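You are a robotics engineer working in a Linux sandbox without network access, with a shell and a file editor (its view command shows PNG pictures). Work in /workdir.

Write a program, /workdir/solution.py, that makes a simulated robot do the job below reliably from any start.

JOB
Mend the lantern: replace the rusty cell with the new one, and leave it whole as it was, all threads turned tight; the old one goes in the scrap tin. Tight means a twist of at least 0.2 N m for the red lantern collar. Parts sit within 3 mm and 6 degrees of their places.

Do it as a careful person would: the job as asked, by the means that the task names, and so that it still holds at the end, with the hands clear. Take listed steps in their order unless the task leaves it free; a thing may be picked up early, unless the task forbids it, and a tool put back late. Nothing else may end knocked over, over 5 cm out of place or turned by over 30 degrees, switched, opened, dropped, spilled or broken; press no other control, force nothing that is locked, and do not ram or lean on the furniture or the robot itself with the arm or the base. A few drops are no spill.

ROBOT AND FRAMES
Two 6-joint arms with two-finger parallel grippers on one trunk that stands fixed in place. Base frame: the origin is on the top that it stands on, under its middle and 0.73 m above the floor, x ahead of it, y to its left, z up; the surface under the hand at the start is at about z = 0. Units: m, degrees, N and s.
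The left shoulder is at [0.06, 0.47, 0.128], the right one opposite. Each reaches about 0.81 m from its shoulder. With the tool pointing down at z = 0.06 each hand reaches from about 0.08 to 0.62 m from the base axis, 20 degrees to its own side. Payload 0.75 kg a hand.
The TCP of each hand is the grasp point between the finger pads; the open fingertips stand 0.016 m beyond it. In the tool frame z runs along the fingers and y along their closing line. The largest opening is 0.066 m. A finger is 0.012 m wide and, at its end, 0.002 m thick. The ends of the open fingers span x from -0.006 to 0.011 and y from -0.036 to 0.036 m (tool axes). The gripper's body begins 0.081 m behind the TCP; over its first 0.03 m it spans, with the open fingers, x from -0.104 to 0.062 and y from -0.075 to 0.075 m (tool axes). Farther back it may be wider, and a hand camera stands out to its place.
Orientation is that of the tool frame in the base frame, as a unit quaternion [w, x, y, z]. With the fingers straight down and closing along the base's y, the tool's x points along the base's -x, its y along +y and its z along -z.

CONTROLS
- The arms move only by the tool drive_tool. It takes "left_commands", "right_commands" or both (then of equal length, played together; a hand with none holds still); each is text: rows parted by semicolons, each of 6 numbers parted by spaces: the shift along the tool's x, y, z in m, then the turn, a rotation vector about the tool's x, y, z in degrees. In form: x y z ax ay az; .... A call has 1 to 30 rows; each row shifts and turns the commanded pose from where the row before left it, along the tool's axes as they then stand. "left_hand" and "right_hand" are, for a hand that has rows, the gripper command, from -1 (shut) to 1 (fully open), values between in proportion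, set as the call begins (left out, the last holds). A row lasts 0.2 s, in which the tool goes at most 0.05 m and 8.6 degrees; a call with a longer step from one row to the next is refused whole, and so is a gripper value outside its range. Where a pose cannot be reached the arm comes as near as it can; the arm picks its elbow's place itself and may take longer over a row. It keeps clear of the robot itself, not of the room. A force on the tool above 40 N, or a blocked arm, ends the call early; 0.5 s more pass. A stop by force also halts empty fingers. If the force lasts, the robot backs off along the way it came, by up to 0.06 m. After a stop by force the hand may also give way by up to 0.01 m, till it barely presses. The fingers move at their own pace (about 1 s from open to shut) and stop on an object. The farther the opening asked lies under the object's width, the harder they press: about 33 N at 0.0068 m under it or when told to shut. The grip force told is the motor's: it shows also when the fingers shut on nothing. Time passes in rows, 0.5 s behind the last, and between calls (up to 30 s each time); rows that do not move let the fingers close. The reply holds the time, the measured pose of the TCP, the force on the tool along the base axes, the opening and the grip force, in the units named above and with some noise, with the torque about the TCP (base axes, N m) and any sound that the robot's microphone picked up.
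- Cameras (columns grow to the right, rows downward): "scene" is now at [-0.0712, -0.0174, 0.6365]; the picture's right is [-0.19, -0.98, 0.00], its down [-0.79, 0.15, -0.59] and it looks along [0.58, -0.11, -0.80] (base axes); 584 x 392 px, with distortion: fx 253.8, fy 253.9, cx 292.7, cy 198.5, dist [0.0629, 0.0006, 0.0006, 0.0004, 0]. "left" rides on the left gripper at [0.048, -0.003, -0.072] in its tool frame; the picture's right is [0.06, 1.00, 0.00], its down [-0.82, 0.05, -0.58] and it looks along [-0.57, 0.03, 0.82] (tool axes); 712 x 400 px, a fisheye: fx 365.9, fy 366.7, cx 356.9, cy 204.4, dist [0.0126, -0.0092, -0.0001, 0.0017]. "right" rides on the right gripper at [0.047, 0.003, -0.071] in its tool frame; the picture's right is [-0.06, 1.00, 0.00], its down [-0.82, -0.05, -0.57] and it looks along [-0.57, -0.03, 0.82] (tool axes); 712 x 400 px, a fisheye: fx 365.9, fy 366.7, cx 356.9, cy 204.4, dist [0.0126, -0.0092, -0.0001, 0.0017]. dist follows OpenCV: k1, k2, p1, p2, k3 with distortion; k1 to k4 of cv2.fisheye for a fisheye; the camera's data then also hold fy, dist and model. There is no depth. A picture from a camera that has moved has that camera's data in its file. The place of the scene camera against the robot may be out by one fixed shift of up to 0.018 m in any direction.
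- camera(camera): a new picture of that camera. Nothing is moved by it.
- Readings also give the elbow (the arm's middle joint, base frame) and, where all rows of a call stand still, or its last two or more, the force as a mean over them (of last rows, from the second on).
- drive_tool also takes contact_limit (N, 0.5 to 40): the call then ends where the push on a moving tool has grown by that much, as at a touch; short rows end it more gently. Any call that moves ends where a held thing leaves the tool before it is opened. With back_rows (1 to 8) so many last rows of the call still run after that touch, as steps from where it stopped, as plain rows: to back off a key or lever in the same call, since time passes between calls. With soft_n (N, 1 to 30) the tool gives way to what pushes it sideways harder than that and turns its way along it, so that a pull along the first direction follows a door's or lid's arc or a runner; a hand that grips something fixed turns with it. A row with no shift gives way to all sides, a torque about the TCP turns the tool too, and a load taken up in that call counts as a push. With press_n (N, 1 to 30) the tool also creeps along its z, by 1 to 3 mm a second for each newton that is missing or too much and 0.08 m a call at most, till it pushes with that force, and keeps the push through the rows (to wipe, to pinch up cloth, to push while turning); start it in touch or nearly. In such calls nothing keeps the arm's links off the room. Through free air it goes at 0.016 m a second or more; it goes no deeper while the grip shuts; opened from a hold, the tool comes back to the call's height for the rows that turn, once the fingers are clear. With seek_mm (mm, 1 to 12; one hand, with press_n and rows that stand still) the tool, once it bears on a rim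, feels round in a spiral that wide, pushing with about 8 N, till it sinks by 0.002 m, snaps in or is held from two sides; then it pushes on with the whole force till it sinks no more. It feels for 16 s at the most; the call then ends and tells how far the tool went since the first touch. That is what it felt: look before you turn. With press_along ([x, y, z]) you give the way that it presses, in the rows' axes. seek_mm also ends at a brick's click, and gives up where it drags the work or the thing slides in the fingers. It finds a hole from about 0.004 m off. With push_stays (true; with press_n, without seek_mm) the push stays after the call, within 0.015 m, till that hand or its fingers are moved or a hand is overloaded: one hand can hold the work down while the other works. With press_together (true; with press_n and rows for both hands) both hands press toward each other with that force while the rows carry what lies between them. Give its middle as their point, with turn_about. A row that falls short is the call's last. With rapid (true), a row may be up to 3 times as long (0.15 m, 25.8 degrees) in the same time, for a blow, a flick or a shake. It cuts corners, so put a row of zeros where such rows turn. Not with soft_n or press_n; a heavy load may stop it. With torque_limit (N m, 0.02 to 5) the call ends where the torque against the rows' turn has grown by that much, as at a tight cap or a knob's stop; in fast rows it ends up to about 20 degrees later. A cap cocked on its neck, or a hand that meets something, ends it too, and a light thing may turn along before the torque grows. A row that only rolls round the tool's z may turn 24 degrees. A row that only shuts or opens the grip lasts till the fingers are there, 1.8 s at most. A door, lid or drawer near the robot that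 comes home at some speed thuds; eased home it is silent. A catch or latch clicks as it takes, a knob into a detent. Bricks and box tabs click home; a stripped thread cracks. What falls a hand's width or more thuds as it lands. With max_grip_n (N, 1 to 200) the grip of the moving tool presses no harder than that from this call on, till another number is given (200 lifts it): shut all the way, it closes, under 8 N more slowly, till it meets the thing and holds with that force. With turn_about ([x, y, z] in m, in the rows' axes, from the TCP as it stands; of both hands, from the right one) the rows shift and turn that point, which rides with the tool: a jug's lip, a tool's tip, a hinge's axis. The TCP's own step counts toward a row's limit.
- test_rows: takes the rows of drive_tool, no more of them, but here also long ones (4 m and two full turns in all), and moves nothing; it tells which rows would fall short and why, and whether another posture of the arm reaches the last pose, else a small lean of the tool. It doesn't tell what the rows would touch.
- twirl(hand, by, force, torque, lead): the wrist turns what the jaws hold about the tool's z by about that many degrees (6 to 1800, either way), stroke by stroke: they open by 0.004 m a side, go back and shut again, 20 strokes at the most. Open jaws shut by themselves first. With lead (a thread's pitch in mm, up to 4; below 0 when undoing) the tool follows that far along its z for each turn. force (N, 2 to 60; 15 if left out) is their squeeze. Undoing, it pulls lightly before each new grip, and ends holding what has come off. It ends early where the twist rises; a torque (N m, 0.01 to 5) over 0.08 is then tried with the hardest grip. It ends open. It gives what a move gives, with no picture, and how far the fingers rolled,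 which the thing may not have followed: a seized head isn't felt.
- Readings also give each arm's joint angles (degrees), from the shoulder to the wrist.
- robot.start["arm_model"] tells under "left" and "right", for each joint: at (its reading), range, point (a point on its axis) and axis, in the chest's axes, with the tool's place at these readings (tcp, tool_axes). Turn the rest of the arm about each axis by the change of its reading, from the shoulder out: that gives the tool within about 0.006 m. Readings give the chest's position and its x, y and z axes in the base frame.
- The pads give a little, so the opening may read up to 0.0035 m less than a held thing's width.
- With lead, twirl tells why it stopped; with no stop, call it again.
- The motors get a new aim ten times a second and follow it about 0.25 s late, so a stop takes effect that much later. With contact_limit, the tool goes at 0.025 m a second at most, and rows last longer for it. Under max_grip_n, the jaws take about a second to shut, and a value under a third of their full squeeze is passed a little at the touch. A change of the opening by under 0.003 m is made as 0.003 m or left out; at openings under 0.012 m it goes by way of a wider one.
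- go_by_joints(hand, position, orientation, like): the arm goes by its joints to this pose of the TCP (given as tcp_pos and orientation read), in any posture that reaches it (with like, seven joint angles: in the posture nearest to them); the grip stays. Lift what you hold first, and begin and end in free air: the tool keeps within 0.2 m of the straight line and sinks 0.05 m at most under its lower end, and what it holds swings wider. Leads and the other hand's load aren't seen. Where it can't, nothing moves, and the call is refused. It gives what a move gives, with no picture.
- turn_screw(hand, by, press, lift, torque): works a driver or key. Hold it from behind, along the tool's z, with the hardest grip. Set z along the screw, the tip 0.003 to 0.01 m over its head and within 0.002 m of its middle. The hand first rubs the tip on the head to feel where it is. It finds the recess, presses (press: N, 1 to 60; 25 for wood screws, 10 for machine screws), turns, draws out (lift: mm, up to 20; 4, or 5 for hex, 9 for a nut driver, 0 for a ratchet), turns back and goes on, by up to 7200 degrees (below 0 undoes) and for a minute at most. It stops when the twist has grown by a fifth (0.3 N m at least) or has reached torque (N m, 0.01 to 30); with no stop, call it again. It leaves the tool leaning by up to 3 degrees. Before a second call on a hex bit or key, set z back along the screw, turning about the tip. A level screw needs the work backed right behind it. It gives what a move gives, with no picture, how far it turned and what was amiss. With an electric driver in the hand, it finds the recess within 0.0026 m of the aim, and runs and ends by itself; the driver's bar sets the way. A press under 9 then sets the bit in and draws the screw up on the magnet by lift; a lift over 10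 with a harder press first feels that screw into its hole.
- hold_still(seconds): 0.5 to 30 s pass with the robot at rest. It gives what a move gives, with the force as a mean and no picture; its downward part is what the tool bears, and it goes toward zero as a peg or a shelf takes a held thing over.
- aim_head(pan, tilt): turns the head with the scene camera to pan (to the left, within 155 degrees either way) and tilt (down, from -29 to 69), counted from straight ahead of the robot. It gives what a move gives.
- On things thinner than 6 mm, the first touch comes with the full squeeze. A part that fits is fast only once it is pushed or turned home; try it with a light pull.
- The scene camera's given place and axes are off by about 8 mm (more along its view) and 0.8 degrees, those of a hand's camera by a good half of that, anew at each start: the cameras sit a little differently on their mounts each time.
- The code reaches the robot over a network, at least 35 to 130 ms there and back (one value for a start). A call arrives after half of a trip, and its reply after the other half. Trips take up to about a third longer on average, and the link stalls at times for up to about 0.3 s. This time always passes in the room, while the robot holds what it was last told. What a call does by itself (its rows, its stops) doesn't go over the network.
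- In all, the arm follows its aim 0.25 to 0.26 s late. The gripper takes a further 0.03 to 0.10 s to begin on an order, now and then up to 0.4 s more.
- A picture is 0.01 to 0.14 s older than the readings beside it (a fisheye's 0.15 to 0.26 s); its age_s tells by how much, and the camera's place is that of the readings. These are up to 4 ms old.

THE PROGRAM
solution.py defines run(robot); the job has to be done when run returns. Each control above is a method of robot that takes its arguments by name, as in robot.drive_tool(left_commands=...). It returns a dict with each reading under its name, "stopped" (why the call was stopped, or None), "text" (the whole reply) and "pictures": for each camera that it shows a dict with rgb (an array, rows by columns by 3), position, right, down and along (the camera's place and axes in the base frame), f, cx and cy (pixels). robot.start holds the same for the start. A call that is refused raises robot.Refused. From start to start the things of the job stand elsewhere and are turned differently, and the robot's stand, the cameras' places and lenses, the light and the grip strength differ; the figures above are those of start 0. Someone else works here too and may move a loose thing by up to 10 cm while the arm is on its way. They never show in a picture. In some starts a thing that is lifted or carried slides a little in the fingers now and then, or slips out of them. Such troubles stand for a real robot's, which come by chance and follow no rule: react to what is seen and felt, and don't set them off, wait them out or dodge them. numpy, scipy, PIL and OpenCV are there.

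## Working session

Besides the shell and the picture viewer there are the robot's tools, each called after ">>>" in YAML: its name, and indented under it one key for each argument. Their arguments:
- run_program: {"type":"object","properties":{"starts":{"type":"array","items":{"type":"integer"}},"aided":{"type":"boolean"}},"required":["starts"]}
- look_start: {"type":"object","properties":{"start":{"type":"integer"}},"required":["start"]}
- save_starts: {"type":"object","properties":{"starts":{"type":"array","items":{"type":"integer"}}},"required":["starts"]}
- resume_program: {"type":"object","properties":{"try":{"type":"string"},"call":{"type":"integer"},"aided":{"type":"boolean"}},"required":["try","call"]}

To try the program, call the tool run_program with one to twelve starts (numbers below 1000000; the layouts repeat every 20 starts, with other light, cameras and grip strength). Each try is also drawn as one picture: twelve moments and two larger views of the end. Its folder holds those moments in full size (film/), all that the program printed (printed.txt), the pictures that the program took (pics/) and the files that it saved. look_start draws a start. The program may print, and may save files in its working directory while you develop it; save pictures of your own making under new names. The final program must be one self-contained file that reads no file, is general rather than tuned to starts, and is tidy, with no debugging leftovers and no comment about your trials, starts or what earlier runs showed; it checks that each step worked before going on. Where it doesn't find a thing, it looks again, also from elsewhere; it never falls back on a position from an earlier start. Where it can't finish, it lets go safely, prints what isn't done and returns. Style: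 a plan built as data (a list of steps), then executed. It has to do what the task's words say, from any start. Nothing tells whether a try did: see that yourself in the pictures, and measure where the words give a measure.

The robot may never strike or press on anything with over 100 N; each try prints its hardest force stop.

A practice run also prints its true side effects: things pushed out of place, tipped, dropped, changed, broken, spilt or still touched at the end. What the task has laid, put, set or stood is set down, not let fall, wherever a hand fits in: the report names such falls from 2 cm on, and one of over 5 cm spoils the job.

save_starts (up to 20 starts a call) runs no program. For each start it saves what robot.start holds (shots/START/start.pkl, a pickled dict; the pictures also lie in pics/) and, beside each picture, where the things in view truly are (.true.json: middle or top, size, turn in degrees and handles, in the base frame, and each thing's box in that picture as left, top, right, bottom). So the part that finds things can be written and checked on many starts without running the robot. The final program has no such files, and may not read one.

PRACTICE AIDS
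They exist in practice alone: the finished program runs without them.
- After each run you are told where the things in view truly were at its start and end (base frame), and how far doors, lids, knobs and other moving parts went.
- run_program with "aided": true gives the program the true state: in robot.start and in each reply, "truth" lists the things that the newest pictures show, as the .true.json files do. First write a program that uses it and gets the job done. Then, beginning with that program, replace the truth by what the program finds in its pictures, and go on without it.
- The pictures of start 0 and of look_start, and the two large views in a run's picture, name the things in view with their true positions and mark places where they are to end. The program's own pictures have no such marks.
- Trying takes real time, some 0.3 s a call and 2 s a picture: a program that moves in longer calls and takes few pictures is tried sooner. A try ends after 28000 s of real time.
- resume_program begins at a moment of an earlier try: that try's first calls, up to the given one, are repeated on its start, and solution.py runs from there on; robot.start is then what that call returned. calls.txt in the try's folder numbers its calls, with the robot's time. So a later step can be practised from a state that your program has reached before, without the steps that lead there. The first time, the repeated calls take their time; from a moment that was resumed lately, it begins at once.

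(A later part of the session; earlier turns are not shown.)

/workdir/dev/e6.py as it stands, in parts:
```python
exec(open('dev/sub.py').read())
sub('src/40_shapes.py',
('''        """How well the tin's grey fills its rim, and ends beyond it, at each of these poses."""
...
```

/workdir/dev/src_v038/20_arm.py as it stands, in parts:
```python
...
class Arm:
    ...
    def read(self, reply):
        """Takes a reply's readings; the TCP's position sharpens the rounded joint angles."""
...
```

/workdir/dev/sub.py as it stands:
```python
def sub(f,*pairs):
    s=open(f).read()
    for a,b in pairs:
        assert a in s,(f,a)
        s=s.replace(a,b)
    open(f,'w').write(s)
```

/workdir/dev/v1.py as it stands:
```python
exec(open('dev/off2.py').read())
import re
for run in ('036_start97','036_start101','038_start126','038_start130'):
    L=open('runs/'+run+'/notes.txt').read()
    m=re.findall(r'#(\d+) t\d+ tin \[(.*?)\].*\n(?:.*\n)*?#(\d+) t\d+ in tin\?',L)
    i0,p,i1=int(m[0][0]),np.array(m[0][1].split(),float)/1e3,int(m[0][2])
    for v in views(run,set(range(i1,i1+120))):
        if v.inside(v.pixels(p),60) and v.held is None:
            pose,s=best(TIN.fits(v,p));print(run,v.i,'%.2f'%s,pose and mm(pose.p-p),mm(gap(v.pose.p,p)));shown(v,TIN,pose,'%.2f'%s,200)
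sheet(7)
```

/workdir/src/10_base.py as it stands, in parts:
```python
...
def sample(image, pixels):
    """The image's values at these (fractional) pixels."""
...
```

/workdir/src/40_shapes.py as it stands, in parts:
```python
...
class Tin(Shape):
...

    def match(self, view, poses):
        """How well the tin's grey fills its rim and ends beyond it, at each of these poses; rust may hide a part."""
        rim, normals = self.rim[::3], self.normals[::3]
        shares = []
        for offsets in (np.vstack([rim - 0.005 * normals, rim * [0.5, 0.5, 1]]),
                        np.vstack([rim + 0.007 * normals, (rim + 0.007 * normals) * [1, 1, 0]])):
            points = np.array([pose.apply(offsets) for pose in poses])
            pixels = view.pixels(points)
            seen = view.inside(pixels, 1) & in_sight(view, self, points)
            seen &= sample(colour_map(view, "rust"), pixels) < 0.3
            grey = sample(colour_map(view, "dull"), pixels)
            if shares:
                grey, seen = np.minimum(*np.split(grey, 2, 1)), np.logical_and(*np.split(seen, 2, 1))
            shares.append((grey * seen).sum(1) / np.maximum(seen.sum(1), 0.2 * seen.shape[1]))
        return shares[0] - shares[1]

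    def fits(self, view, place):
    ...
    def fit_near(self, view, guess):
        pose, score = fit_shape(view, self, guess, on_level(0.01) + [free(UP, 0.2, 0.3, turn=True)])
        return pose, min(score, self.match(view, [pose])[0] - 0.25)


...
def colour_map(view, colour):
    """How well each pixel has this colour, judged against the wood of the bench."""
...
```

```bash
cd /workdir && cat > dev/e7.py <<'EOF'
exec(open('dev/sub.py').read())
sub('src/40_shapes.py',
('''            seen &= sample(colour_map(view, "rust"), pixels) < 0.3
''',''),
('''                grey, seen = np.minimum(*np.split(grey, 2, 1)), np.logical_and(*np.split(seen, 2, 1))
''','''                grey, seen = np.minimum(*np.split(grey, 2, 1)), np.logical_and(*np.split(seen, 2, 1))
            else:
                grey = np.maximum(grey, 0.7 * sample(colour_map(view, "rust"), pixels))
'''),
('''"""How well the tin's grey fills its rim and ends beyond it, at each of these poses; rust may hide a part."""''',
'''"""How well the tin's grey (or a rusty cell) fills its rim, and ends beyond it, at each of these poses."""'''))
EOF
python dev/e7.py; python dev/v1.py > /tmp/after.txt 2>&1; paste <(cut -c1-50 /tmp/before.txt) <(cut -d' ' -f3- /tmp/after.txt | cut -c1-40)
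```

```text
036_start97 434 0.57 [ 1.7 -2.6  0. ] 45.9	0.69 [ 1.7 -2.6  0. ] 45.9
036_start97 439 0.43 [0.6 0.3 0. ] 213.4	-0.11 [24.3 12.6  0. ] 213.4
036_start97 444 0.67 [-0.8  2.1  0. ] 174.5	0.71 [-0.8  2.1  0. ] 174.5
036_start97 462 0.00 None 505.0	0.00 None 505.0
036_start97 470 0.42 [0.5 0.3 0. ] 323.3	0.58 [0.5 0.3 0. ] 323.3
036_start97 473 0.41 [-2.3  5.5  0. ] 357.8	0.55 [-2.3  5.5  0. ] 357.8
036_start97 481 0.40 [-0.1  0.4  0. ] 211.0	-0.14 [23.3 12.4  0. ] 211.0
036_start97 484 0.42 [0.3 0.3 0. ] 216.6	-0.19 [24.3 14.4  0. ] 216.6
036_start97 486 0.41 [0.2 0.6 0. ] 216.9	-0.18 [24.3 14.5  0. ] 216.9
036_start97 490 0.63 [-0.7  2.1  0. ] 176.2	0.67 [-0.7  2.1  0. ] 176.2
036_start97 536 0.39 [-1.5  1.8  0. ] 315.7	0.53 [-1.5  1.8  0. ] 315.7
036_start97 541 0.41 [0.3 0.8 0. ] 323.9	0.57 [0.3 0.8 0. ] 323.9
036_start97 545 0.35 [-9.9  3.6  0. ] 268.4	0.46 [-10.2  -1.7   0. ] 268.4
036_start101 472 0.57 [0.6 1.1 0. ] 48.4	0.68 [0.6 1.1 0. ] 48.4
036_start101 478 0.75 [0.5 6.4 0. ] 245.7	0.75 [0.5 6.4 0. ] 245.7
036_start101 482 0.00 [0. 6. 0.] 217.2	0.00 [0. 6. 0.] 217.2
036_start101 528 0.00 None 360.9	0.00 None 360.9
036_start101 576 0.00 None 339.7	0.00 None 339.7
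036_start101 580 0.45 [-2.8  1.9  0. ] 277.6	0.58 [-2.8  1.9  0. ] 277.6
036_start101 585 0.46 [0.  1.8 0. ] 216.1	0.58 [0.  1.8 0. ] 216.1
038_start126 505 0.47 [2.1 3.2 0. ] 226.8	0.60 [2.1 3.2 0. ] 226.8
038_start126 510 0.43 [ 1.2 -0.6  0. ] 167.7	0.43 [ 1.2 -0.6  0. ] 167.7
038_start126 556 0.00 [-24.  -6.   0.] 229.2	0.00 [-24.  -6.   0.] 229.2
038_start130 412 0.55 [ 0.4 -1.1  0. ] 44.3	0.64 [ 0.4 -1.1  0. ] 44.3
038_start130 476 0.44 [0.5 2.1 0. ] 256.5	0.58 [0.5 2.1 0. ] 256.5
038_start130 481 0.39 [ 1.6 -2.4  0. ] 197.9	0.56 [ 1.6 -2.4  0. ] 197.9
038_start130 512 0.00 [-12. -12.   0.] 253.1	0.00 [-12. -12.   0.] 253.1
038_start130 520 0.43 [1.6 2.1 0. ] 248.2	0.57 [1.6 2.1 0. ] 248.2
038_start130 523 0.41 [ 1.7 -2.4  0. ] 256.1	0.55 [ 1.7 -2.4  0. ] 256.1
038_start130 527 0.40 [ 1.4 -2.3  0. ] 195.8	0.56 [ 1.4 -2.3  0. ] 195.8
```

```bash
cd /workdir && cat > dev/e8.py <<'EOF'
exec(open('dev/sub.py').read())
sub('src/40_shapes.py',
('''    def match(self, view, poses):
        """How well the tin's grey (or a rusty cell) fills its rim, and ends beyond it, at each of these poses."""''',
'''    def match(self, view, poses, rust=0.0):
        """How well the tin's grey fills its rim, and ends beyond it, at each of these poses.

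        rust: how much a rusty thing within the rim counts for the grey that it hides."""'''),
('np.maximum(grey, 0.7 * sample(','np.maximum(grey, rust * sample('),
('self.match(view, [pose])[0] - 0.25','self.match(view, [pose], rust=0.7)[0] - 0.25'))
EOF
python dev/e8.py; python dev/v1.py > /tmp/after.txt 2>&1; paste <(cut -c1-50 /tmp/before.txt) <(cut -d' ' -f3- /tmp/after.txt | cut -c1-40) | cut -c1-100; ./mk.sh final; awk 'length>120' solution.py; python -m pyflakes solution.py 2>&1 | head
```

```text
036_start97 434 0.57 [ 1.7 -2.6  0. ] 45.9	0.69 [ 1.7 -2.6  0. ] 45.9
036_start97 439 0.43 [0.6 0.3 0. ] 213.4	0.57 [0.6 0.3 0. ] 213.4
036_start97 444 0.67 [-0.8  2.1  0. ] 174.5	0.71 [-0.8  2.1  0. ] 174.5
036_start97 462 0.00 None 505.0	0.00 None 505.0
036_start97 470 0.42 [0.5 0.3 0. ] 323.3	0.58 [0.5 0.3 0. ] 323.3
036_start97 473 0.41 [-2.3  5.5  0. ] 357.8	0.55 [-2.3  5.5  0. ] 357.8
036_start97 481 0.40 [-0.1  0.4  0. ] 211.0	0.55 [-0.1  0.4  0. ] 211.0
036_start97 484 0.42 [0.3 0.3 0. ] 216.6	0.56 [0.3 0.3 0. ] 216.6
036_start97 486 0.41 [0.2 0.6 0. ] 216.9	0.56 [0.2 0.6 0. ] 216.9
036_start97 490 0.63 [-0.7  2.1  0. ] 176.2	0.67 [-0.7  2.1  0. ] 176.2
036_start97 536 0.39 [-1.5  1.8  0. ] 315.7	0.53 [-1.5  1.8  0. ] 315.7
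036_start97 541 0.41 [0.3 0.8 0. ] 323.9	0.57 [0.3 0.8 0. ] 323.9
036_start97 545 0.35 [-9.9  3.6  0. ] 268.4	0.38 [-9.9  3.6  0. ] 268.4
036_start101 472 0.57 [0.6 1.1 0. ] 48.4	0.68 [0.6 1.1 0. ] 48.4
036_start101 478 0.75 [0.5 6.4 0. ] 245.7	0.75 [0.5 6.4 0. ] 245.7
036_start101 482 0.00 [0. 6. 0.] 217.2	0.00 [0. 6. 0.] 217.2
036_start101 528 0.00 None 360.9	0.00 None 360.9
036_start101 576 0.00 None 339.7	0.00 None 339.7
036_start101 580 0.45 [-2.8  1.9  0. ] 277.6	0.58 [-2.8  1.9  0. ] 277.6
036_start101 585 0.46 [0.  1.8 0. ] 216.1	0.58 [0.  1.8 0. ] 216.1
038_start126 505 0.47 [2.1 3.2 0. ] 226.8	0.60 [2.1 3.2 0. ] 226.8
038_start126 510 0.43 [ 1.2 -0.6  0. ] 167.7	0.43 [ 1.2 -0.6  0. ] 167.7
038_start126 556 0.00 [-24.  -6.   0.] 229.2	0.00 [-24.  -6.   0.] 229.2
038_start130 412 0.55 [ 0.4 -1.1  0. ] 44.3	0.64 [ 0.4 -1.1  0. ] 44.3
038_start130 476 0.44 [0.5 2.1 0. ] 256.5	0.58 [0.5 2.1 0. ] 256.5
038_start130 481 0.39 [ 1.6 -2.4  0. ] 197.9	0.56 [ 1.6 -2.4  0. ] 197.9
038_start130 512 0.00 [-12. -12.   0.] 253.1	0.00 [-12. -12.   0.] 253.1
038_start130 520 0.43 [1.6 2.1 0. ] 248.2	0.57 [1.6 2.1 0. ] 248.2
038_start130 523 0.41 [ 1.7 -2.4  0. ] 256.1	0.55 [ 1.7 -2.4  0. ] 256.1
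038_start130 527 0.40 [ 1.4 -2.3  0. ] 195.8	0.56 [ 1.4 -2.3  0. ] 195.8
2067 solution.py
python3.13: No module named pyflakes
```

>>> run_program:
  starts: [131,132,133,134,135,136,137,138,139,140]

```text
start 131: the program ran to its end; ended at 1080 s after 803 calls; force stops 0; side effects: none; picture: runs/039_start131/film.png
truly, at the start (base frame, m): cell middle [0.209, -0.103, 0.035], turned -154.0 degrees; white light head middle [0.33, 0.06, 0.085], turned -90.0 degrees; silver reflector middle [0.33, 0.06, 0.09], turned -90.0 degrees; clear lantern globe middle [0.33, 0.06, 0.092], turned -90.0 degrees; red lantern collar middle [0.33, 0.06, 0.059], turned -90.0 degrees; scrap tin top [0.316, -0.158, 0.004], turned 120.0 degrees; scrap tin middle [0.316, -0.158, 0.02], turned 120.0 degrees; red lantern foot middle [0.329, 0.06, 0.028], turned -90.0 degrees; leaflet middle [0.573, 0.103, 0.133], turned -90.0 degrees; porcelain fuse cover middle [0.38, -0.46, 0.016], turned -86.0 degrees; red cartridge fuse middle [0.275, -0.468, 0.011], turned -86.0 degrees; brown switch dome middle [0.49, -0.435, 0.013], turned -90.0 degrees
truly, at the end (base frame, m): white light head middle [0.33, 0.059, 0.085], turned -91.0 degrees; silver reflector middle [0.33, 0.059, 0.09], turned -91.0 degrees; clear lantern globe middle [0.33, 0.059, 0.092], turned -96.0 degrees; red lantern collar middle [0.33, 0.06, 0.059], turned 66.0 degrees; rusty cell middle [0.315, -0.156, 0.039], turned -139.0 degrees; scrap tin top [0.316, -0.158, 0.004], turned 120.0 degrees; porcelain fuse cover middle [0.38, -0.46, 0.016], turned -86.0 degrees; red cartridge fuse middle [0.275, -0.468, 0.011], turned -86.0 degrees; porcelain fuse cover middle [0.38, -0.53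, 0.016], turned -88.0 degrees; blue cartridge fuse middle [0.275, -0.534, 0.011], turned -87.0 degrees; brown switch dome middle [0.49, -0.435, 0.013], turned -90.0 degrees; porcelain fuse cover middle [0.38, -0.6, 0.016], turned -93.0 degrees; yellow cartridge fuse middle [0.275, -0.6, 0.011], turned -95.0 degrees; porcelain tumbler switch middle [0.49, -0.52, 0.02], turned -90.0 degrees; porcelain tumbler switch middle [0.49, -0.6, 0.02], turned -90.0 degrees; scrap tin middle [0.316, -0.158, 0.02], turned 120.0 degrees
Done: find the lantern.
Done: find the new cell and the scrap tin.
Done: unscrew the collar.
Done: take the collar off.
Done: take the globe off.
Done: take the light head with its reflector off.
Done: put the rusty cell in the scrap tin.
Done: put the new cell in.
Done: put the light head back.
Done: make sure that it has its reflector.
Done: put the reflector back, if it has come off.
Done: put the globe back.
Done: put the collar back.
Done: screw the collar tight.
Done: take the hands away.
The lantern is mended.

start 132: the program ran to its end; ended at 1046 s after 806 calls; force stops 0; side effects: none; picture: runs/039_start132/film.png
truly, at the start (base frame, m): cell middle [0.236, -0.071, 0.035], turned 162.0 degrees; white light head middle [0.33, 0.06, 0.085], turned -90.0 degrees; silver reflector middle [0.33, 0.06, 0.09], turned -90.0 degrees; clear lantern globe middle [0.33, 0.06, 0.092], turned -90.0 degrees; red lantern collar middle [0.33, 0.06, 0.059], turned -90.0 degrees; scrap tin top [0.362, -0.115, 0.004], turned -90.0 degrees; scrap tin middle [0.362, -0.115, 0.02], turned -90.0 degrees; red lantern foot middle [0.329, 0.06, 0.028], turned -90.0 degrees; leaflet middle [0.547, -0.022, 0.133], turned -91.0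 degrees; porcelain fuse cover middle [0.38, -0.46, 0.016], turned -86.0 degrees; red cartridge fuse middle [0.275, -0.468, 0.011], turned -86.0 degrees; brown switch dome middle [0.49, -0.435, 0.013], turned -90.0 degrees; porcelain fuse cover middle [0.38, -0.53, 0.016], turned -88.0 degrees
truly, at the end (base frame, m): white light head middle [0.33, 0.06, 0.085], turned -80.0 degrees; silver reflector middle [0.33, 0.061, 0.09], turned -79.0 degrees; clear lantern globe middle [0.33, 0.061, 0.092], turned -93.0 degrees; red lantern collar middle [0.33, 0.06, 0.059], turned 55.0 degrees; rusty cell middle [0.362, -0.114, 0.039], turned -141.0 degrees; scrap tin top [0.362, -0.115, 0.004], turned -90.0 degrees; red cartridge fuse middle [0.275, -0.468, 0.011], turned -86.0 degrees; porcelain fuse cover middle [0.38, -0.46, 0.016], turned -86.0 degrees; blue cartridge fuse middle [0.275, -0.534, 0.011], turned -87.0 degrees; porcelain fuse cover middle [0.38, -0.53, 0.016], turned -88.0 degrees; yellow cartridge fuse middle [0.275, -0.6, 0.011], turned -95.0 degrees; porcelain fuse cover middle [0.38, -0.6, 0.016], turned -93.0 degrees; brown switch dome middle [0.49, -0.435, 0.013], turned -90.0 degrees; porcelain tumbler switch middle [0.49, -0.52, 0.02], turned -90.0 degrees; porcelain tumbler switch middle [0.49, -0.6, 0.02], turned -90.0 degrees; scrap tin middle [0.362, -0.115, 0.02], turned -90.0 degrees
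Done: find the lantern.
Done: find the new cell and the scrap tin.
Done: unscrew the collar.
Done: take the collar off.
Done: take the globe off.
Done: take the light head with its reflector off.
Done: put the rusty cell in the scrap tin.
Done: put the new cell in.
Done: put the light head back.
Done: make sure that it has its reflector.
Done: put the reflector back, if it has come off.
Done: put the globe back.
Done: put the collar back.
Done: screw the collar tight.
Done: take the hands away.
The lantern is mended.

start 133: the program ran to its end; ended at 1070 s after 843 calls; force stops 0; side effects: none; picture: runs/039_start133/film.png
truly, at the start (base frame, m): cell middle [0.392, -0.04, 0.035], turned -100.0 degrees; white light head middle [0.33, 0.11, 0.085], turned -90.0 degrees; silver reflector middle [0.33, 0.11, 0.09], turned -90.0 degrees; clear lantern globe middle [0.33, 0.11, 0.092], turned -90.0 degrees; red lantern collar middle [0.33, 0.11, 0.059], turned -90.0 degrees; scrap tin top [0.275, -0.177, 0.004], turned -119.0 degrees; red lantern foot middle [0.329, 0.11, 0.028], turned -90.0 degrees; scrap tin middle [0.275, -0.177, 0.02], turned -119.0 degrees; leaflet middle [0.606, 0.059, 0.133], turned -72.0 degrees; porcelain fuse cover middle [0.38, -0.41, 0.016], turned -86.0 degrees; brown switch dome middle [0.49, -0.385, 0.013], turned -90.0 degrees; red cartridge fuse middle [0.275, -0.418, 0.011], turned -86.0 degrees
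truly, at the end (base frame, m): white light head middle [0.329, 0.11, 0.085], turned -82.0 degrees; silver reflector middle [0.329, 0.11, 0.09], turned -81.0 degrees; clear lantern globe middle [0.329, 0.11, 0.092], turned -92.0 degrees; red lantern collar middle [0.33, 0.11, 0.059], turned -90.0 degrees; rusty cell middle [0.275, -0.178, 0.039], turned -109.0 degrees; scrap tin top [0.275, -0.177, 0.004], turned -119.0 degrees; porcelain fuse cover middle [0.38, -0.41, 0.016], turned -86.0 degrees; porcelain fuse cover middle [0.38, -0.48, 0.016], turned -88.0 degrees; red cartridge fuse middle [0.275, -0.418, 0.011], turned -86.0 degrees; blue cartridge fuse middle [0.275, -0.484, 0.011], turned -87.0 degrees; porcelain fuse cover middle [0.38, -0.55, 0.016], turned -93.0 degrees; yellow cartridge fuse middle [0.275, -0.55, 0.011], turned -95.0 degrees; brown switch dome middle [0.49, -0.385, 0.013], turned -90.0 degrees; porcelain tumbler switch middle [0.49, -0.47, 0.02], turned -90.0 degrees; porcelain tumbler switch middle [0.49, -0.55, 0.02], turned -90.0 degrees; scrap tin middle [0.275, -0.177, 0.02], turned -119.0 degrees
Done: find the lantern.
Done: find the new cell and the scrap tin.
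Done: unscrew the collar.
Done: take the collar off.
Done: take the globe off.
Done: take the light head with its reflector off.
Done: put the rusty cell in the scrap tin.
Done: put the new cell in.
Done: put the light head back.
Done: make sure that it has its reflector.
Done: put the reflector back, if it has come off.
Done: put the globe back.
Done: put the collar back.
Done: screw the collar tight.
Done: take the hands away.
The lantern is mended.

start 134: the program ran to its end; ended at 1211 s after 941 calls; force stops 0; side effects: none; picture: runs/039_start134/film.png
truly, at the start (base frame, m): cell middle [0.326, 0.192, 0.035], turned -70.0 degrees; white light head middle [0.33, 0.11, 0.085], turned -90.0 degrees; silver reflector middle [0.33, 0.11, 0.09], turned -90.0 degrees; clear lantern globe middle [0.33, 0.11, 0.092], turned -90.0 degrees; red lantern collar middle [0.33, 0.11, 0.059], turned -90.0 degrees; scrap tin top [0.329, -0.083, 0.004], turned -109.0 degrees; scrap tin middle [0.329, -0.083, 0.02], turned -109.0 degrees; red lantern foot middle [0.329, 0.11, 0.028], turned -90.0 degrees; leaflet middle [0.665, 0.14, 0.133], turned -91.0 degrees
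truly, at the end (base frame, m): white light head middle [0.331, 0.11, 0.085], turned -80.0 degrees; silver reflector middle [0.332, 0.11, 0.09], turned -80.0 degrees; clear lantern globe middle [0.331, 0.109, 0.092], turned -87.0 degrees; red lantern collar middle [0.331, 0.109, 0.059], turned 57.0 degrees; rusty cell middle [0.329, -0.083, 0.039], turned -117.0 degrees; scrap tin top [0.329, -0.083, 0.004], turned -109.0 degrees; porcelain fuse cover middle [0.38, -0.41, 0.016], turned -86.0 degrees; red cartridge fuse middle [0.275, -0.418, 0.011], turned -86.0 degrees; porcelain fuse cover middle [0.38, -0.48, 0.016], turned -88.0 degrees; blue cartridge fuse middle [0.275, -0.484, 0.011], turned -87.0 degrees; porcelain fuse cover middle [0.38, -0.55, 0.016], turned -93.0 degrees; yellow cartridge fuse middle [0.275, -0.55, 0.011], turned -95.0 degrees; brown switch dome middle [0.49, -0.385, 0.013], turned -90.0 degrees; porcelain tumbler switch middle [0.49, -0.47, 0.02], turned -90.0 degrees; porcelain tumbler switch middle [0.49, -0.55, 0.02], turned -90.0 degrees; red lantern foot middle [0.33, 0.109, 0.028], turned -91.0 degrees
Done: find the lantern.
Done: find the new cell and the scrap tin.
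Done: unscrew the collar.
Done: take the collar off.
Mishap: something stands where the globe was to go.
Mishap: something stands where the globe was to go.
Done: take the globe off.
Done: take the light head with its reflector off.
Mishap: something stands where the rusty cell was to go.
Mishap: something stands where the rusty cell was to go.
Done: put the rusty cell in the scrap tin.
Done: put the new cell in.
Done: put the light head back.
Done: make sure that it has its reflector.
Done: put the reflector back, if it has come off.
Done: put the globe back.
Done: put the collar back.
Done: screw the collar tight.
Done: take the hands away.
The lantern is mended.

start 135: the program ran to its end; ended at 1049 s after 787 calls; force stops 0; side effects: none; picture: runs/039_start135/film.png
truly, at the start (base frame, m): cell middle [0.196, -0.024, 0.035], turned -151.0 degrees; white light head middle [0.33, 0.16, 0.085], turned -90.0 degrees; silver reflector middle [0.33, 0.16, 0.09], turned -90.0 degrees; clear lantern globe middle [0.33, 0.16, 0.092], turned -90.0 degrees; red lantern collar middle [0.33, 0.16, 0.059], turned -90.0 degrees; scrap tin top [0.427, -0.037, 0.004], turned -35.0 degrees; scrap tin middle [0.427, -0.037, 0.02], turned -35.0 degrees; red lantern foot middle [0.329, 0.16, 0.028], turned -90.0 degrees; leaflet middle [0.642, 0.235, 0.133], turned -87.0 degrees; porcelain fuse cover middle [0.38, -0.36, 0.016], turned -86.0 degrees; red cartridge fuse middle [0.275, -0.368, 0.011], turned -86.0 degrees; brown switch dome middle [0.49, -0.335, 0.013], turned -90.0 degrees
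truly, at the end (base frame, m): white light head middle [0.331, 0.159, 0.085], turned -121.0 degrees; silver reflector middle [0.331, 0.159, 0.09], turned -121.0 degrees; clear lantern globe middle [0.331, 0.159, 0.092], turned -89.0 degrees; red lantern collar middle [0.331, 0.159, 0.059], turned -31.0 degrees; rusty cell middle [0.428, -0.037, 0.039], turned -146.0 degrees; scrap tin top [0.427, -0.037, 0.004], turned -35.0 degrees; porcelain fuse cover middle [0.38, -0.43, 0.016], turned -88.0 degrees; blue cartridge fuse middle [0.275, -0.434, 0.011], turned -87.0 degrees; porcelain fuse cover middle [0.38, -0.36, 0.016], turned -86.0 degrees; porcelain fuse cover middle [0.38, -0.5, 0.016], turned -93.0 degrees; red cartridge fuse middle [0.275, -0.368, 0.011], turned -86.0 degrees; yellow cartridge fuse middle [0.275, -0.5, 0.011], turned -95.0 degrees; porcelain tumbler switch middle [0.49, -0.42, 0.02], turned -90.0 degrees; brown switch dome middle [0.49, -0.335, 0.013], turned -90.0 degrees; porcelain tumbler switch middle [0.49, -0.5, 0.02], turned -90.0 degrees; red lantern foot middle [0.33, 0.159, 0.028], turned -90.0 degrees
Done: find the lantern.
Done: find the new cell and the scrap tin.
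Done: unscrew the collar.
Done: take the collar off.
Done: take the globe off.
Done: take the light head with its reflector off.
Done: put the rusty cell in the scrap tin.
Done: put the new cell in.
Done: put the light head back.
Done: make sure that it has its reflector.
Done: put the reflector back, if it has come off.
Done: put the globe back.
Done: put the collar back.
Done: screw the collar tight.
Done: take the hands away.
The lantern is mended.

start 136: the program ran to its end; ended at 1059 s after 824 calls; force stops 0; side effects: none; picture: runs/039_start136/film.png
truly, at the start (base frame, m): cell middle [0.297, -0.149, 0.035], turned 158.0 degrees; white light head middle [0.33, 0.01, 0.085], turned -90.0 degrees; silver reflector middle [0.33, 0.01, 0.09], turned -90.0 degrees; clear lantern globe middle [0.33, 0.01, 0.092], turned -90.0 degrees; red lantern collar middle [0.33, 0.01, 0.059], turned -90.0 degrees; scrap tin top [0.408, -0.215, 0.004], turned -105.0 degrees; red lantern foot middle [0.329, 0.01, 0.028], turned -90.0 degrees; leaflet middle [0.586, 0.118, 0.133], turned -79.0 degrees; scrap tin middle [0.408, -0.215, 0.02], turned -105.0 degrees; porcelain fuse cover middle [0.38, -0.51, 0.016], turned -86.0 degrees; red cartridge fuse middle [0.275, -0.518, 0.011], turned -86.0 degrees; brown switch dome middle [0.49, -0.485, 0.013], turned -90.0 degrees
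truly, at the end (base frame, m): white light head middle [0.33, 0.011, 0.085], turned -80.0 degrees; silver reflector middle [0.33, 0.011, 0.09], turned -81.0 degrees; clear lantern globe middle [0.331, 0.011, 0.092], turned -90.0 degrees; red lantern collar middle [0.33, 0.01, 0.059], turned 72.0 degrees; rusty cell middle [0.409, -0.215, 0.039], turned -151.0 degrees; scrap tin top [0.408, -0.215, 0.004], turned -105.0 degrees; porcelain fuse cover middle [0.38, -0.51, 0.016], turned -86.0 degrees; red cartridge fuse middle [0.275, -0.518, 0.011], turned -86.0 degrees; porcelain fuse cover middle [0.38, -0.58, 0.016], turned -88.0 degrees; blue cartridge fuse middle [0.275, -0.584, 0.011], turned -87.0 degrees; brown switch dome middle [0.49, -0.485, 0.013], turned -90.0 degrees; porcelain fuse cover middle [0.38, -0.65, 0.016], turned -93.0 degrees; scrap tin middle [0.408, -0.215, 0.02], turned -105.0 degrees; yellow cartridge fuse middle [0.275, -0.65, 0.011], turned -95.0 degrees; porcelain tumbler switch middle [0.49, -0.57, 0.02], turned -90.0 degrees; porcelain tumbler switch middle [0.49, -0.65, 0.02], turned -90.0 degrees
Done: find the lantern.
Done: find the new cell and the scrap tin.
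Done: unscrew the collar.
Done: take the collar off.
Done: take the globe off.
Done: take the light head with its reflector off.
Done: put the rusty cell in the scrap tin.
Done: put the new cell in.
Done: put the light head back.
Done: make sure that it has its reflector.
Done: put the reflector back, if it has come off.
Done: put the globe back.
Done: put the collar back.
Done: screw the collar tight.
Done: take the hands away.
The lantern is mended.

start 137: the program ran to its end; ended at 1010 s after 807 calls; force stops 0; side effects: none; picture: runs/039_start137/film.png
truly, at the start (base frame, m): cell middle [0.179, -0.092, 0.035], turned 55.0 degrees; white light head middle [0.28, 0.11, 0.085], turned -90.0 degrees; silver reflector middle [0.28, 0.11, 0.09], turned -90.0 degrees; clear lantern globe middle [0.28, 0.11, 0.092], turned -90.0 degrees; red lantern collar middle [0.28, 0.11, 0.059], turned -90.0 degrees; scrap tin top [0.292, -0.155, 0.004], turned -76.0 degrees; red lantern foot middle [0.279, 0.11, 0.028], turned -90.0 degrees; scrap tin middle [0.292, -0.155, 0.02], turned -76.0 degrees; leaflet middle [0.538, 0.016, 0.133], turned -102.0 degrees; porcelain fuse cover middle [0.33, -0.41, 0.016], turned -86.0 degrees; brown switch dome middle [0.44, -0.385, 0.013], turned -90.0 degrees; red cartridge fuse middle [0.225, -0.418, 0.011], turned -86.0 degrees
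truly, at the end (base frame, m): white light head middle [0.28, 0.11, 0.085], turned -91.0 degrees; silver reflector middle [0.28, 0.109, 0.09], turned -90.0 degrees; clear lantern globe middle [0.281, 0.11, 0.092], turned -97.0 degrees; red lantern collar middle [0.28, 0.11, 0.059], turned 121.0 degrees; rusty cell middle [0.293, -0.155, 0.039], turned -116.0 degrees; scrap tin top [0.292, -0.155, 0.004], turned -76.0 degrees; porcelain fuse cover middle [0.33, -0.41, 0.016], turned -86.0 degrees; porcelain fuse cover middle [0.33, -0.48, 0.016], turned -88.0 degrees; red cartridge fuse middle [0.225, -0.418, 0.011], turned -86.0 degrees; blue cartridge fuse middle [0.225, -0.484, 0.011], turned -87.0 degrees; porcelain fuse cover middle [0.33, -0.55, 0.016], turned -93.0 degrees; yellow cartridge fuse middle [0.225, -0.55, 0.011], turned -95.0 degrees; brown switch dome middle [0.44, -0.385, 0.013], turned -90.0 degrees; porcelain tumbler switch middle [0.44, -0.47, 0.02], turned -90.0 degrees; porcelain tumbler switch middle [0.44, -0.55, 0.02], turned -90.0 degrees; scrap tin middle [0.292, -0.155, 0.02], turned -76.0 degrees
Done: find the lantern.
Done: find the new cell and the scrap tin.
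Done: unscrew the collar.
Done: take the collar off.
Done: take the globe off.
Done: take the light head with its reflector off.
Done: put the rusty cell in the scrap tin.
Done: put the new cell in.
Done: put the light head back.
Done: make sure that it has its reflector.
Done: put the reflector back, if it has come off.
Done: put the globe back.
Done: put the collar back.
Done: screw the collar tight.
Done: take the hands away.
The lantern is mended.

start 138: the program ran to its end; ended at 1120 s after 841 calls; force stops 0; side effects: none; picture: runs/039_start138/film.png
truly, at the start (base frame, m): cell middle [0.153, 0.052, 0.035], turned 136.0 degrees; white light head middle [0.33, 0.06, 0.085], turned -90.0 degrees; silver reflector middle [0.33, 0.06, 0.09], turned -90.0 degrees; clear lantern globe middle [0.33, 0.06, 0.092], turned -90.0 degrees; red lantern collar middle [0.33, 0.06, 0.059], turned -90.0 degrees; scrap tin top [0.426, -0.132, 0.004], turned 70.0 degrees; red lantern foot middle [0.329, 0.06, 0.028], turned -90.0 degrees; scrap tin middle [0.426, -0.132, 0.02], turned 70.0 degrees; leaflet middle [0.64, 0.0, 0.133], turned -89.0 degrees; porcelain fuse cover middle [0.38, -0.46, 0.016], turned -86.0 degrees; brown switch dome middle [0.49, -0.435, 0.013], turned -90.0 degrees
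truly, at the end (base frame, m): white light head middle [0.331, 0.059, 0.085], turned -89.0 degrees; silver reflector middle [0.331, 0.058, 0.09], turned -85.0 degrees; clear lantern globe middle [0.331, 0.059, 0.092], turned -101.0 degrees; red lantern collar middle [0.331, 0.059, 0.059], turned -168.0 degrees; rusty cell middle [0.425, -0.133, 0.039], turned -136.0 degrees; scrap tin top [0.426, -0.132, 0.004], turned 70.0 degrees; porcelain fuse cover middle [0.38, -0.46, 0.016], turned -86.0 degrees; red cartridge fuse middle [0.275, -0.468, 0.011], turned -86.0 degrees; porcelain fuse cover middle [0.38, -0.53, 0.016], turned -88.0 degrees; blue cartridge fuse middle [0.275, -0.534, 0.011], turned -87.0 degrees; yellow cartridge fuse middle [0.275, -0.6, 0.011], turned -95.0 degrees; porcelain fuse cover middle [0.38, -0.6, 0.016], turned -93.0 degrees; brown switch dome middle [0.49, -0.435, 0.013], turned -90.0 degrees; porcelain tumbler switch middle [0.49, -0.52, 0.02], turned -90.0 degrees; porcelain tumbler switch middle [0.49, -0.6, 0.02], turned -90.0 degrees; scrap tin middle [0.426, -0.132, 0.02], turned 70.0 degrees
Done: find the lantern.
Done: find the new cell and the scrap tin.
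Done: unscrew the collar.
Done: take the collar off.
Done: take the globe off.
Done: take the light head with its reflector off.
Done: put the rusty cell in the scrap tin.
Done: put the new cell in.
Done: put the light head back.
Done: make sure that it has its reflector.
Done: put the reflector back, if it has come off.
Done: put the globe back.
Done: put the collar back.
Done: screw the collar tight.
Done: take the hands away.
The lantern is mended.

start 139: the program ran to its end; ended at 873 s after 694 calls; force stops 0; side effects: none; picture: runs/039_start139/film.png
truly, at the start (base frame, m): cell middle [0.226, -0.023, 0.035], turned 54.0 degrees; white light head middle [0.33, 0.16, 0.085], turned -90.0 degrees; silver reflector middle [0.33, 0.16, 0.09], turned -90.0 degrees; clear lantern globe middle [0.33, 0.16, 0.092], turned -90.0 degrees; red lantern collar middle [0.33, 0.16, 0.059], turned -90.0 degrees; scrap tin top [0.324, -0.01, 0.004], turned -87.0 degrees; porcelain fuse cover middle [0.38, -0.5, 0.016], turned -93.0 degrees; porcelain fuse cover middle [0.38, -0.43, 0.016], turned -88.0 degrees; porcelain fuse cover middle [0.38, -0.36, 0.016], turned -86.0 degrees; porcelain tumbler switch middle [0.49, -0.5, 0.02], turned -90.0 degrees; porcelain tumbler switch middle [0.49, -0.42, 0.02], turned -90.0 degrees; yellow cartridge fuse middle [0.275, -0.5, 0.011], turned -95.0 degrees; blue cartridge fuse middle [0.275, -0.434, 0.011], turned -87.0 degrees; red cartridge fuse middle [0.275, -0.368, 0.011], turned -86.0 degrees; brown switch dome middle [0.49, -0.335, 0.013], turned -90.0 degrees; red lantern foot middle [0.329, 0.16, 0.028], turned -90.0 degrees
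truly, at the end (base frame, m): white light head middle [0.33, 0.16, 0.085], turned -83.0 degrees; silver reflector middle [0.33, 0.16, 0.09], turned -83.0 degrees; clear lantern globe middle [0.33, 0.16, 0.092], turned -92.0 degrees; red lantern collar middle [0.33, 0.16, 0.059], turned 73.0 degrees; rusty cell middle [0.324, -0.01, 0.039], turned -100.0 degrees; scrap tin top [0.324, -0.01, 0.004], turned -87.0 degrees; porcelain fuse cover middle [0.38, -0.43, 0.016], turned -88.0 degrees; blue cartridge fuse middle [0.275, -0.434, 0.011], turned -87.0 degrees; porcelain fuse cover middle [0.38, -0.36, 0.016], turned -86.0 degrees; red cartridge fuse middle [0.275, -0.368, 0.011], turned -86.0 degrees; porcelain fuse cover middle [0.38, -0.5, 0.016], turned -93.0 degrees; yellow cartridge fuse middle [0.275, -0.5, 0.011], turned -95.0 degrees; porcelain tumbler switch middle [0.49, -0.42, 0.02], turned -90.0 degrees; brown switch dome middle [0.49, -0.335, 0.013], turned -90.0 degrees; porcelain tumbler switch middle [0.49, -0.5, 0.02], turned -90.0 degrees; red lantern foot middle [0.329, 0.16, 0.028], turned -91.0 degrees
Done: find the lantern.
Done: find the new cell and the scrap tin.
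Done: unscrew the collar.
Done: take the collar off.
Done: take the globe off.
Done: take the light head with its reflector off.
Done: put the rusty cell in the scrap tin.
Done: put the new cell in.
Done: put the light head back.
Done: make sure that it has its reflector.
Done: put the reflector back, if it has come off.
Done: put the globe back.
Done: put the collar back.
Done: screw the collar tight.
Done: take the hands away.
The lantern is mended.

start 140: the program ran to its end; ended at 1036 s after 789 calls; force stops 0; side effects: none; picture: runs/039_start140/film.png
truly, at the start (base frame, m): cell middle [0.319, 0.05, 0.035], turned 66.0 degrees; white light head middle [0.33, 0.16, 0.085], turned -90.0 degrees; silver reflector middle [0.33, 0.16, 0.09], turned -90.0 degrees; clear lantern globe middle [0.33, 0.16, 0.092], turned -90.0 degrees; red lantern collar middle [0.33, 0.16, 0.059], turned -90.0 degrees; scrap tin top [0.349, -0.082, 0.004], turned -166.0 degrees; scrap tin middle [0.349, -0.082, 0.02], turned -166.0 degrees; red lantern foot middle [0.329, 0.16, 0.028], turned -90.0 degrees; leaflet middle [0.554, 0.165, 0.133], turned -88.0 degrees; porcelain fuse cover middle [0.38, -0.36, 0.016], turned -86.0 degrees; brown switch dome middle [0.49, -0.335, 0.013], turned -90.0 degrees; red cartridge fuse middle [0.275, -0.368, 0.011], turned -86.0 degrees; porcelain fuse cover middle [0.38, -0.43, 0.016], turned -88.0 degrees
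truly, at the end (base frame, m): white light head middle [0.329, 0.16, 0.085], turned -88.0 degrees; silver reflector middle [0.33, 0.16, 0.09], turned -82.0 degrees; clear lantern globe middle [0.329, 0.161, 0.092], turned -100.0 degrees; red lantern collar middle [0.33, 0.16, 0.059], turned -51.0 degrees; rusty cell middle [0.349, -0.082, 0.039], turned -94.0 degrees; scrap tin top [0.349, -0.082, 0.004], turned -166.0 degrees; porcelain fuse cover middle [0.38, -0.43, 0.016], turned -88.0 degrees; blue cartridge fuse middle [0.275, -0.434, 0.011], turned -87.0 degrees; porcelain fuse cover middle [0.38, -0.36, 0.016], turned -86.0 degrees; red cartridge fuse middle [0.275, -0.368, 0.011], turned -86.0 degrees; porcelain fuse cover middle [0.38, -0.5, 0.016], turned -93.0 degrees; yellow cartridge fuse middle [0.275, -0.5, 0.011], turned -95.0 degrees; porcelain tumbler switch middle [0.49, -0.42, 0.02], turned -90.0 degrees; brown switch dome middle [0.49, -0.335, 0.013], turned -90.0 degrees; porcelain tumbler switch middle [0.49, -0.5, 0.02], turned -90.0 degrees; red lantern foot middle [0.329, 0.16, 0.028], turned -91.0 degrees
Done: find the lantern.
Done: find the new cell and the scrap tin.
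Done: unscrew the collar.
Done: take the collar off.
Done: take the globe off.
Done: take the light head with its reflector off.
Done: put the rusty cell in the scrap tin.
Done: put the new cell in.
Done: put the light head back.
Done: make sure that it has its reflector.
Done: put the reflector back, if it has come off.
Done: put the globe back.
Done: put the collar back.
Done: screw the collar tight.
Done: take the hands away.
The lantern is mended.
```

View /workdir/runs/039_start134/film.png

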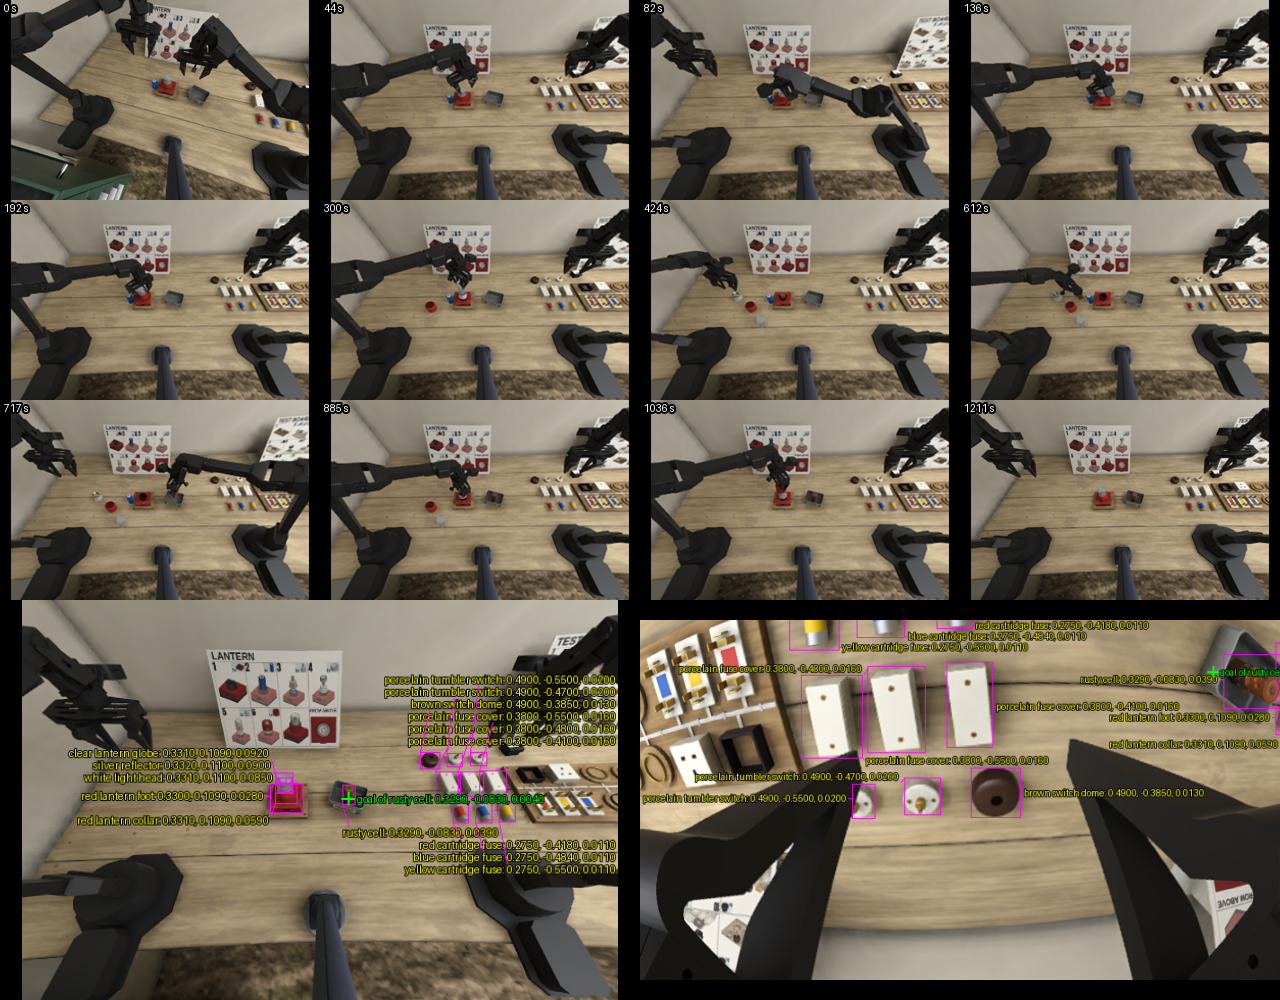

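```bash
cd /workdir; ls runs/039_start134; ls runs/039_start134/pics | tr '\n' ' '; cat runs/039_start134/printed.txt | tail -4; grep -n camera runs/039_start134/calls.txt | cut -c1-60 | head -70 | tr '\n' ';'
```

```text
calls.txt
film
film.png
pics
printed.txt
solution.py
000_left.json 000_left.png 000_right.json 000_right.png 000_scene.json 000_scene.png 006_scene.json 006_scene.png 009_left.json 009_left.png 013_left.json 013_left.png 016_left.json 016_left.png 021_left.json 021_left.png 025_left.json 025_left.png 028_left.json 028_left.png 032_left.json 032_left.png 035_left.json 035_left.png 039_left.json 039_left.png 043_left.json 043_left.png 046_left.json 046_left.png 050_left.json 050_left.png 053_left.json 053_left.png 060_right.json 060_right.png 063_right.json 063_right.png 068_right.json 068_right.png 073_right.json 073_right.png 076_right.json 076_right.png 080_right.json 080_right.png 085_right.json 085_right.png 088_right.json 088_right.png 093_right.json 093_right.png 098_right.json 098_right.png 102_right.json 102_right.png 106_right.json 106_right.png 111_right.json 111_right.png 169_left.json 169_left.png 219_left.json 219_left.png 223_left.json 223_left.png 226_left.json 226_left.png 239_left.json 239_left.png 243_left.json 243_left.png 266_left.json 266_left.png 282_left.json 282_left.png 285_left.json 285_left.png 288_left.json 288_left.png 293_left.json 293_left.png 296_left.json 296_left.png 309_left.json 309_left.png 313_left.json 313_left.png 316_left.json 316_left.png 319_left.json 319_left.png 325_right.json 325_right.png 330_left.json 330_left.png 357_left.json 357_left.png 362_left.json 362_left.png 366_left.json 366_left.png 377_left.json 377_left.png 382_left.json 382_left.png 414_left.json 414_left.png 418_left.json 418_left.png 422_left.json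 422_left.png 425_left.json 425_left.png 437_left.json 437_left.png 440_left.json 440_left.png 444_left.json 444_left.png 447_left.json 447_left.png 450_left.json 450_left.png 453_left.json 453_left.png 458_right.json 458_right.png 462_left.json 462_left.png 465_left.json 465_left.png 483_left.json 483_left.png 487_left.json 487_left.png 490_left.json 490_left.png 493_left.json 493_left.png 505_left.json 505_left.png 508_left.json 508_left.png 512_left.json 512_left.png 515_left.json 515_left.png 518_left.json 518_left.png 521_left.json 521_left.png 525_right.json 525_right.png 530_left.json 530_left.png 534_left.json 534_left.png 551_left.json 551_left.png 555_left.json 555_left.png 562_left.json 562_left.png 580_left.json 580_left.png 585_left.json 585_left.png 590_right.json 590_right.png 593_right.json 593_right.png 610_right.json 610_right.png 614_right.json 614_right.png 620_right.json 620_right.png 647_right.json 647_right.png 653_left.json 653_left.png 657_left.json 657_left.png 673_left.json 673_left.png 678_left.json 678_left.png 704_left.json 704_left.png 708_left.json 708_left.png 713_left.json 713_left.png 731_left.json 731_left.png 734_left.json 734_left.png 756_left.json 756_left.png 761_left.json 761_left.png 765_left.json 765_left.png 781_left.json 781_left.png 786_left.json 786_left.png 821_left.json 821_left.png 827_left.json 827_left.png 831_left.json 831_left.png 847_left.json 847_left.png 851_left.json 851_left.png Done: put the collar back.
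Done: screw the collar tight.
Done: take the hands away.
The lantern is mended.
5:5 8.5 s camera;8:8 12.4 s camera;11:11 16.1 s camera;14:14 18.6 s camera;18:18 23.2 s camera;21:21 27.1 s camera;24:24 29.8 s camera;27:27 33.5 s camera;30:30 36.3 s camera;33:33 39.0 s camera;36:36 43.9 s camera;39:39 47.9 s camera;42:42 52.4 s camera;45:45 56.2 s camera;50:50 64.7 s camera;53:53 68.4 s camera;57:57 71.8 s camera;61:61 76.7 s camera;64:64 80.5 s camera;67:67 83.0 s camera;71:71 87.6 s camera;74:74 90.2 s camera;78:78 93.6 s camera;82:82 99.4 s camera;86:86 104.3 s camera;89:89 108.4 s camera;93:93 113.5 s camera;143:143 189.4 s camera;189:189 237.1 s camera;192:192 242.5 s camera;195:195 246.9 s camera;207:207 262.1 s camera;211:211 268.5 s camera;232:232 292.3 s camera;247:247 303.8 s camera;250:250 308.9 s camera;253:253 313.3 s camera;257:257 320.5 s camera;260:260 324.5 s camera;272:272 340.1 s camera;276:276 345.3 s camera;279:279 348.3 s camera;282:282 351.2 s camera;287:287 358.6 s camera;292:292 366.8 s camera;318:318 395.9 s camera;322:322 403.8 s camera;326:326 407.9 s camera;337:337 422.6 s camera;341:341 428.0 s camera;372:372 459.2 s camera;376:376 464.3 s camera;379:379 471.3 s camera;382:382 474.5 s camera;394:394 489.7 s camera;397:397 492.5 s camera;400:400 495.6 s camera;403:403 499.4 s camera;406:406 502.4 s camera;409:409 505.0 s camera;414:414 512.1 s camera;418:418 518.3 s camera;421:421 521.0 s camera;438:438 544.2 s camera;441:441 550.5 s camera;444:444 557.0 s camera;447:447 560.1 s camera;459:459 575.5 s camera;462:462 578.3 s camera;465:465 581.3 s camera;
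```

```bash
cd /workdir && python -c "
import cv2,numpy as np
ims=[cv2.imread('runs/039_start134/pics/%d_left.png'%i) for i in (285,288,293,487,490,493)]
for im,i in zip(ims,(285,288,293,487,490,493)): cv2.putText(im,str(i),(5,20),0,.7,(0,255,255))
cv2.imwrite('dev/m.png',np.vstack([np.hstack(ims[:3]),np.hstack(ims[3:])])[:, :, :][::1])
im=cv2.imread('dev/m.png');cv2.imwrite('dev/m.png',cv2.resize(im,None,fx=.75,fy=.75,interpolation=cv2.INTER_AREA))"
```

```text
(no output)
```

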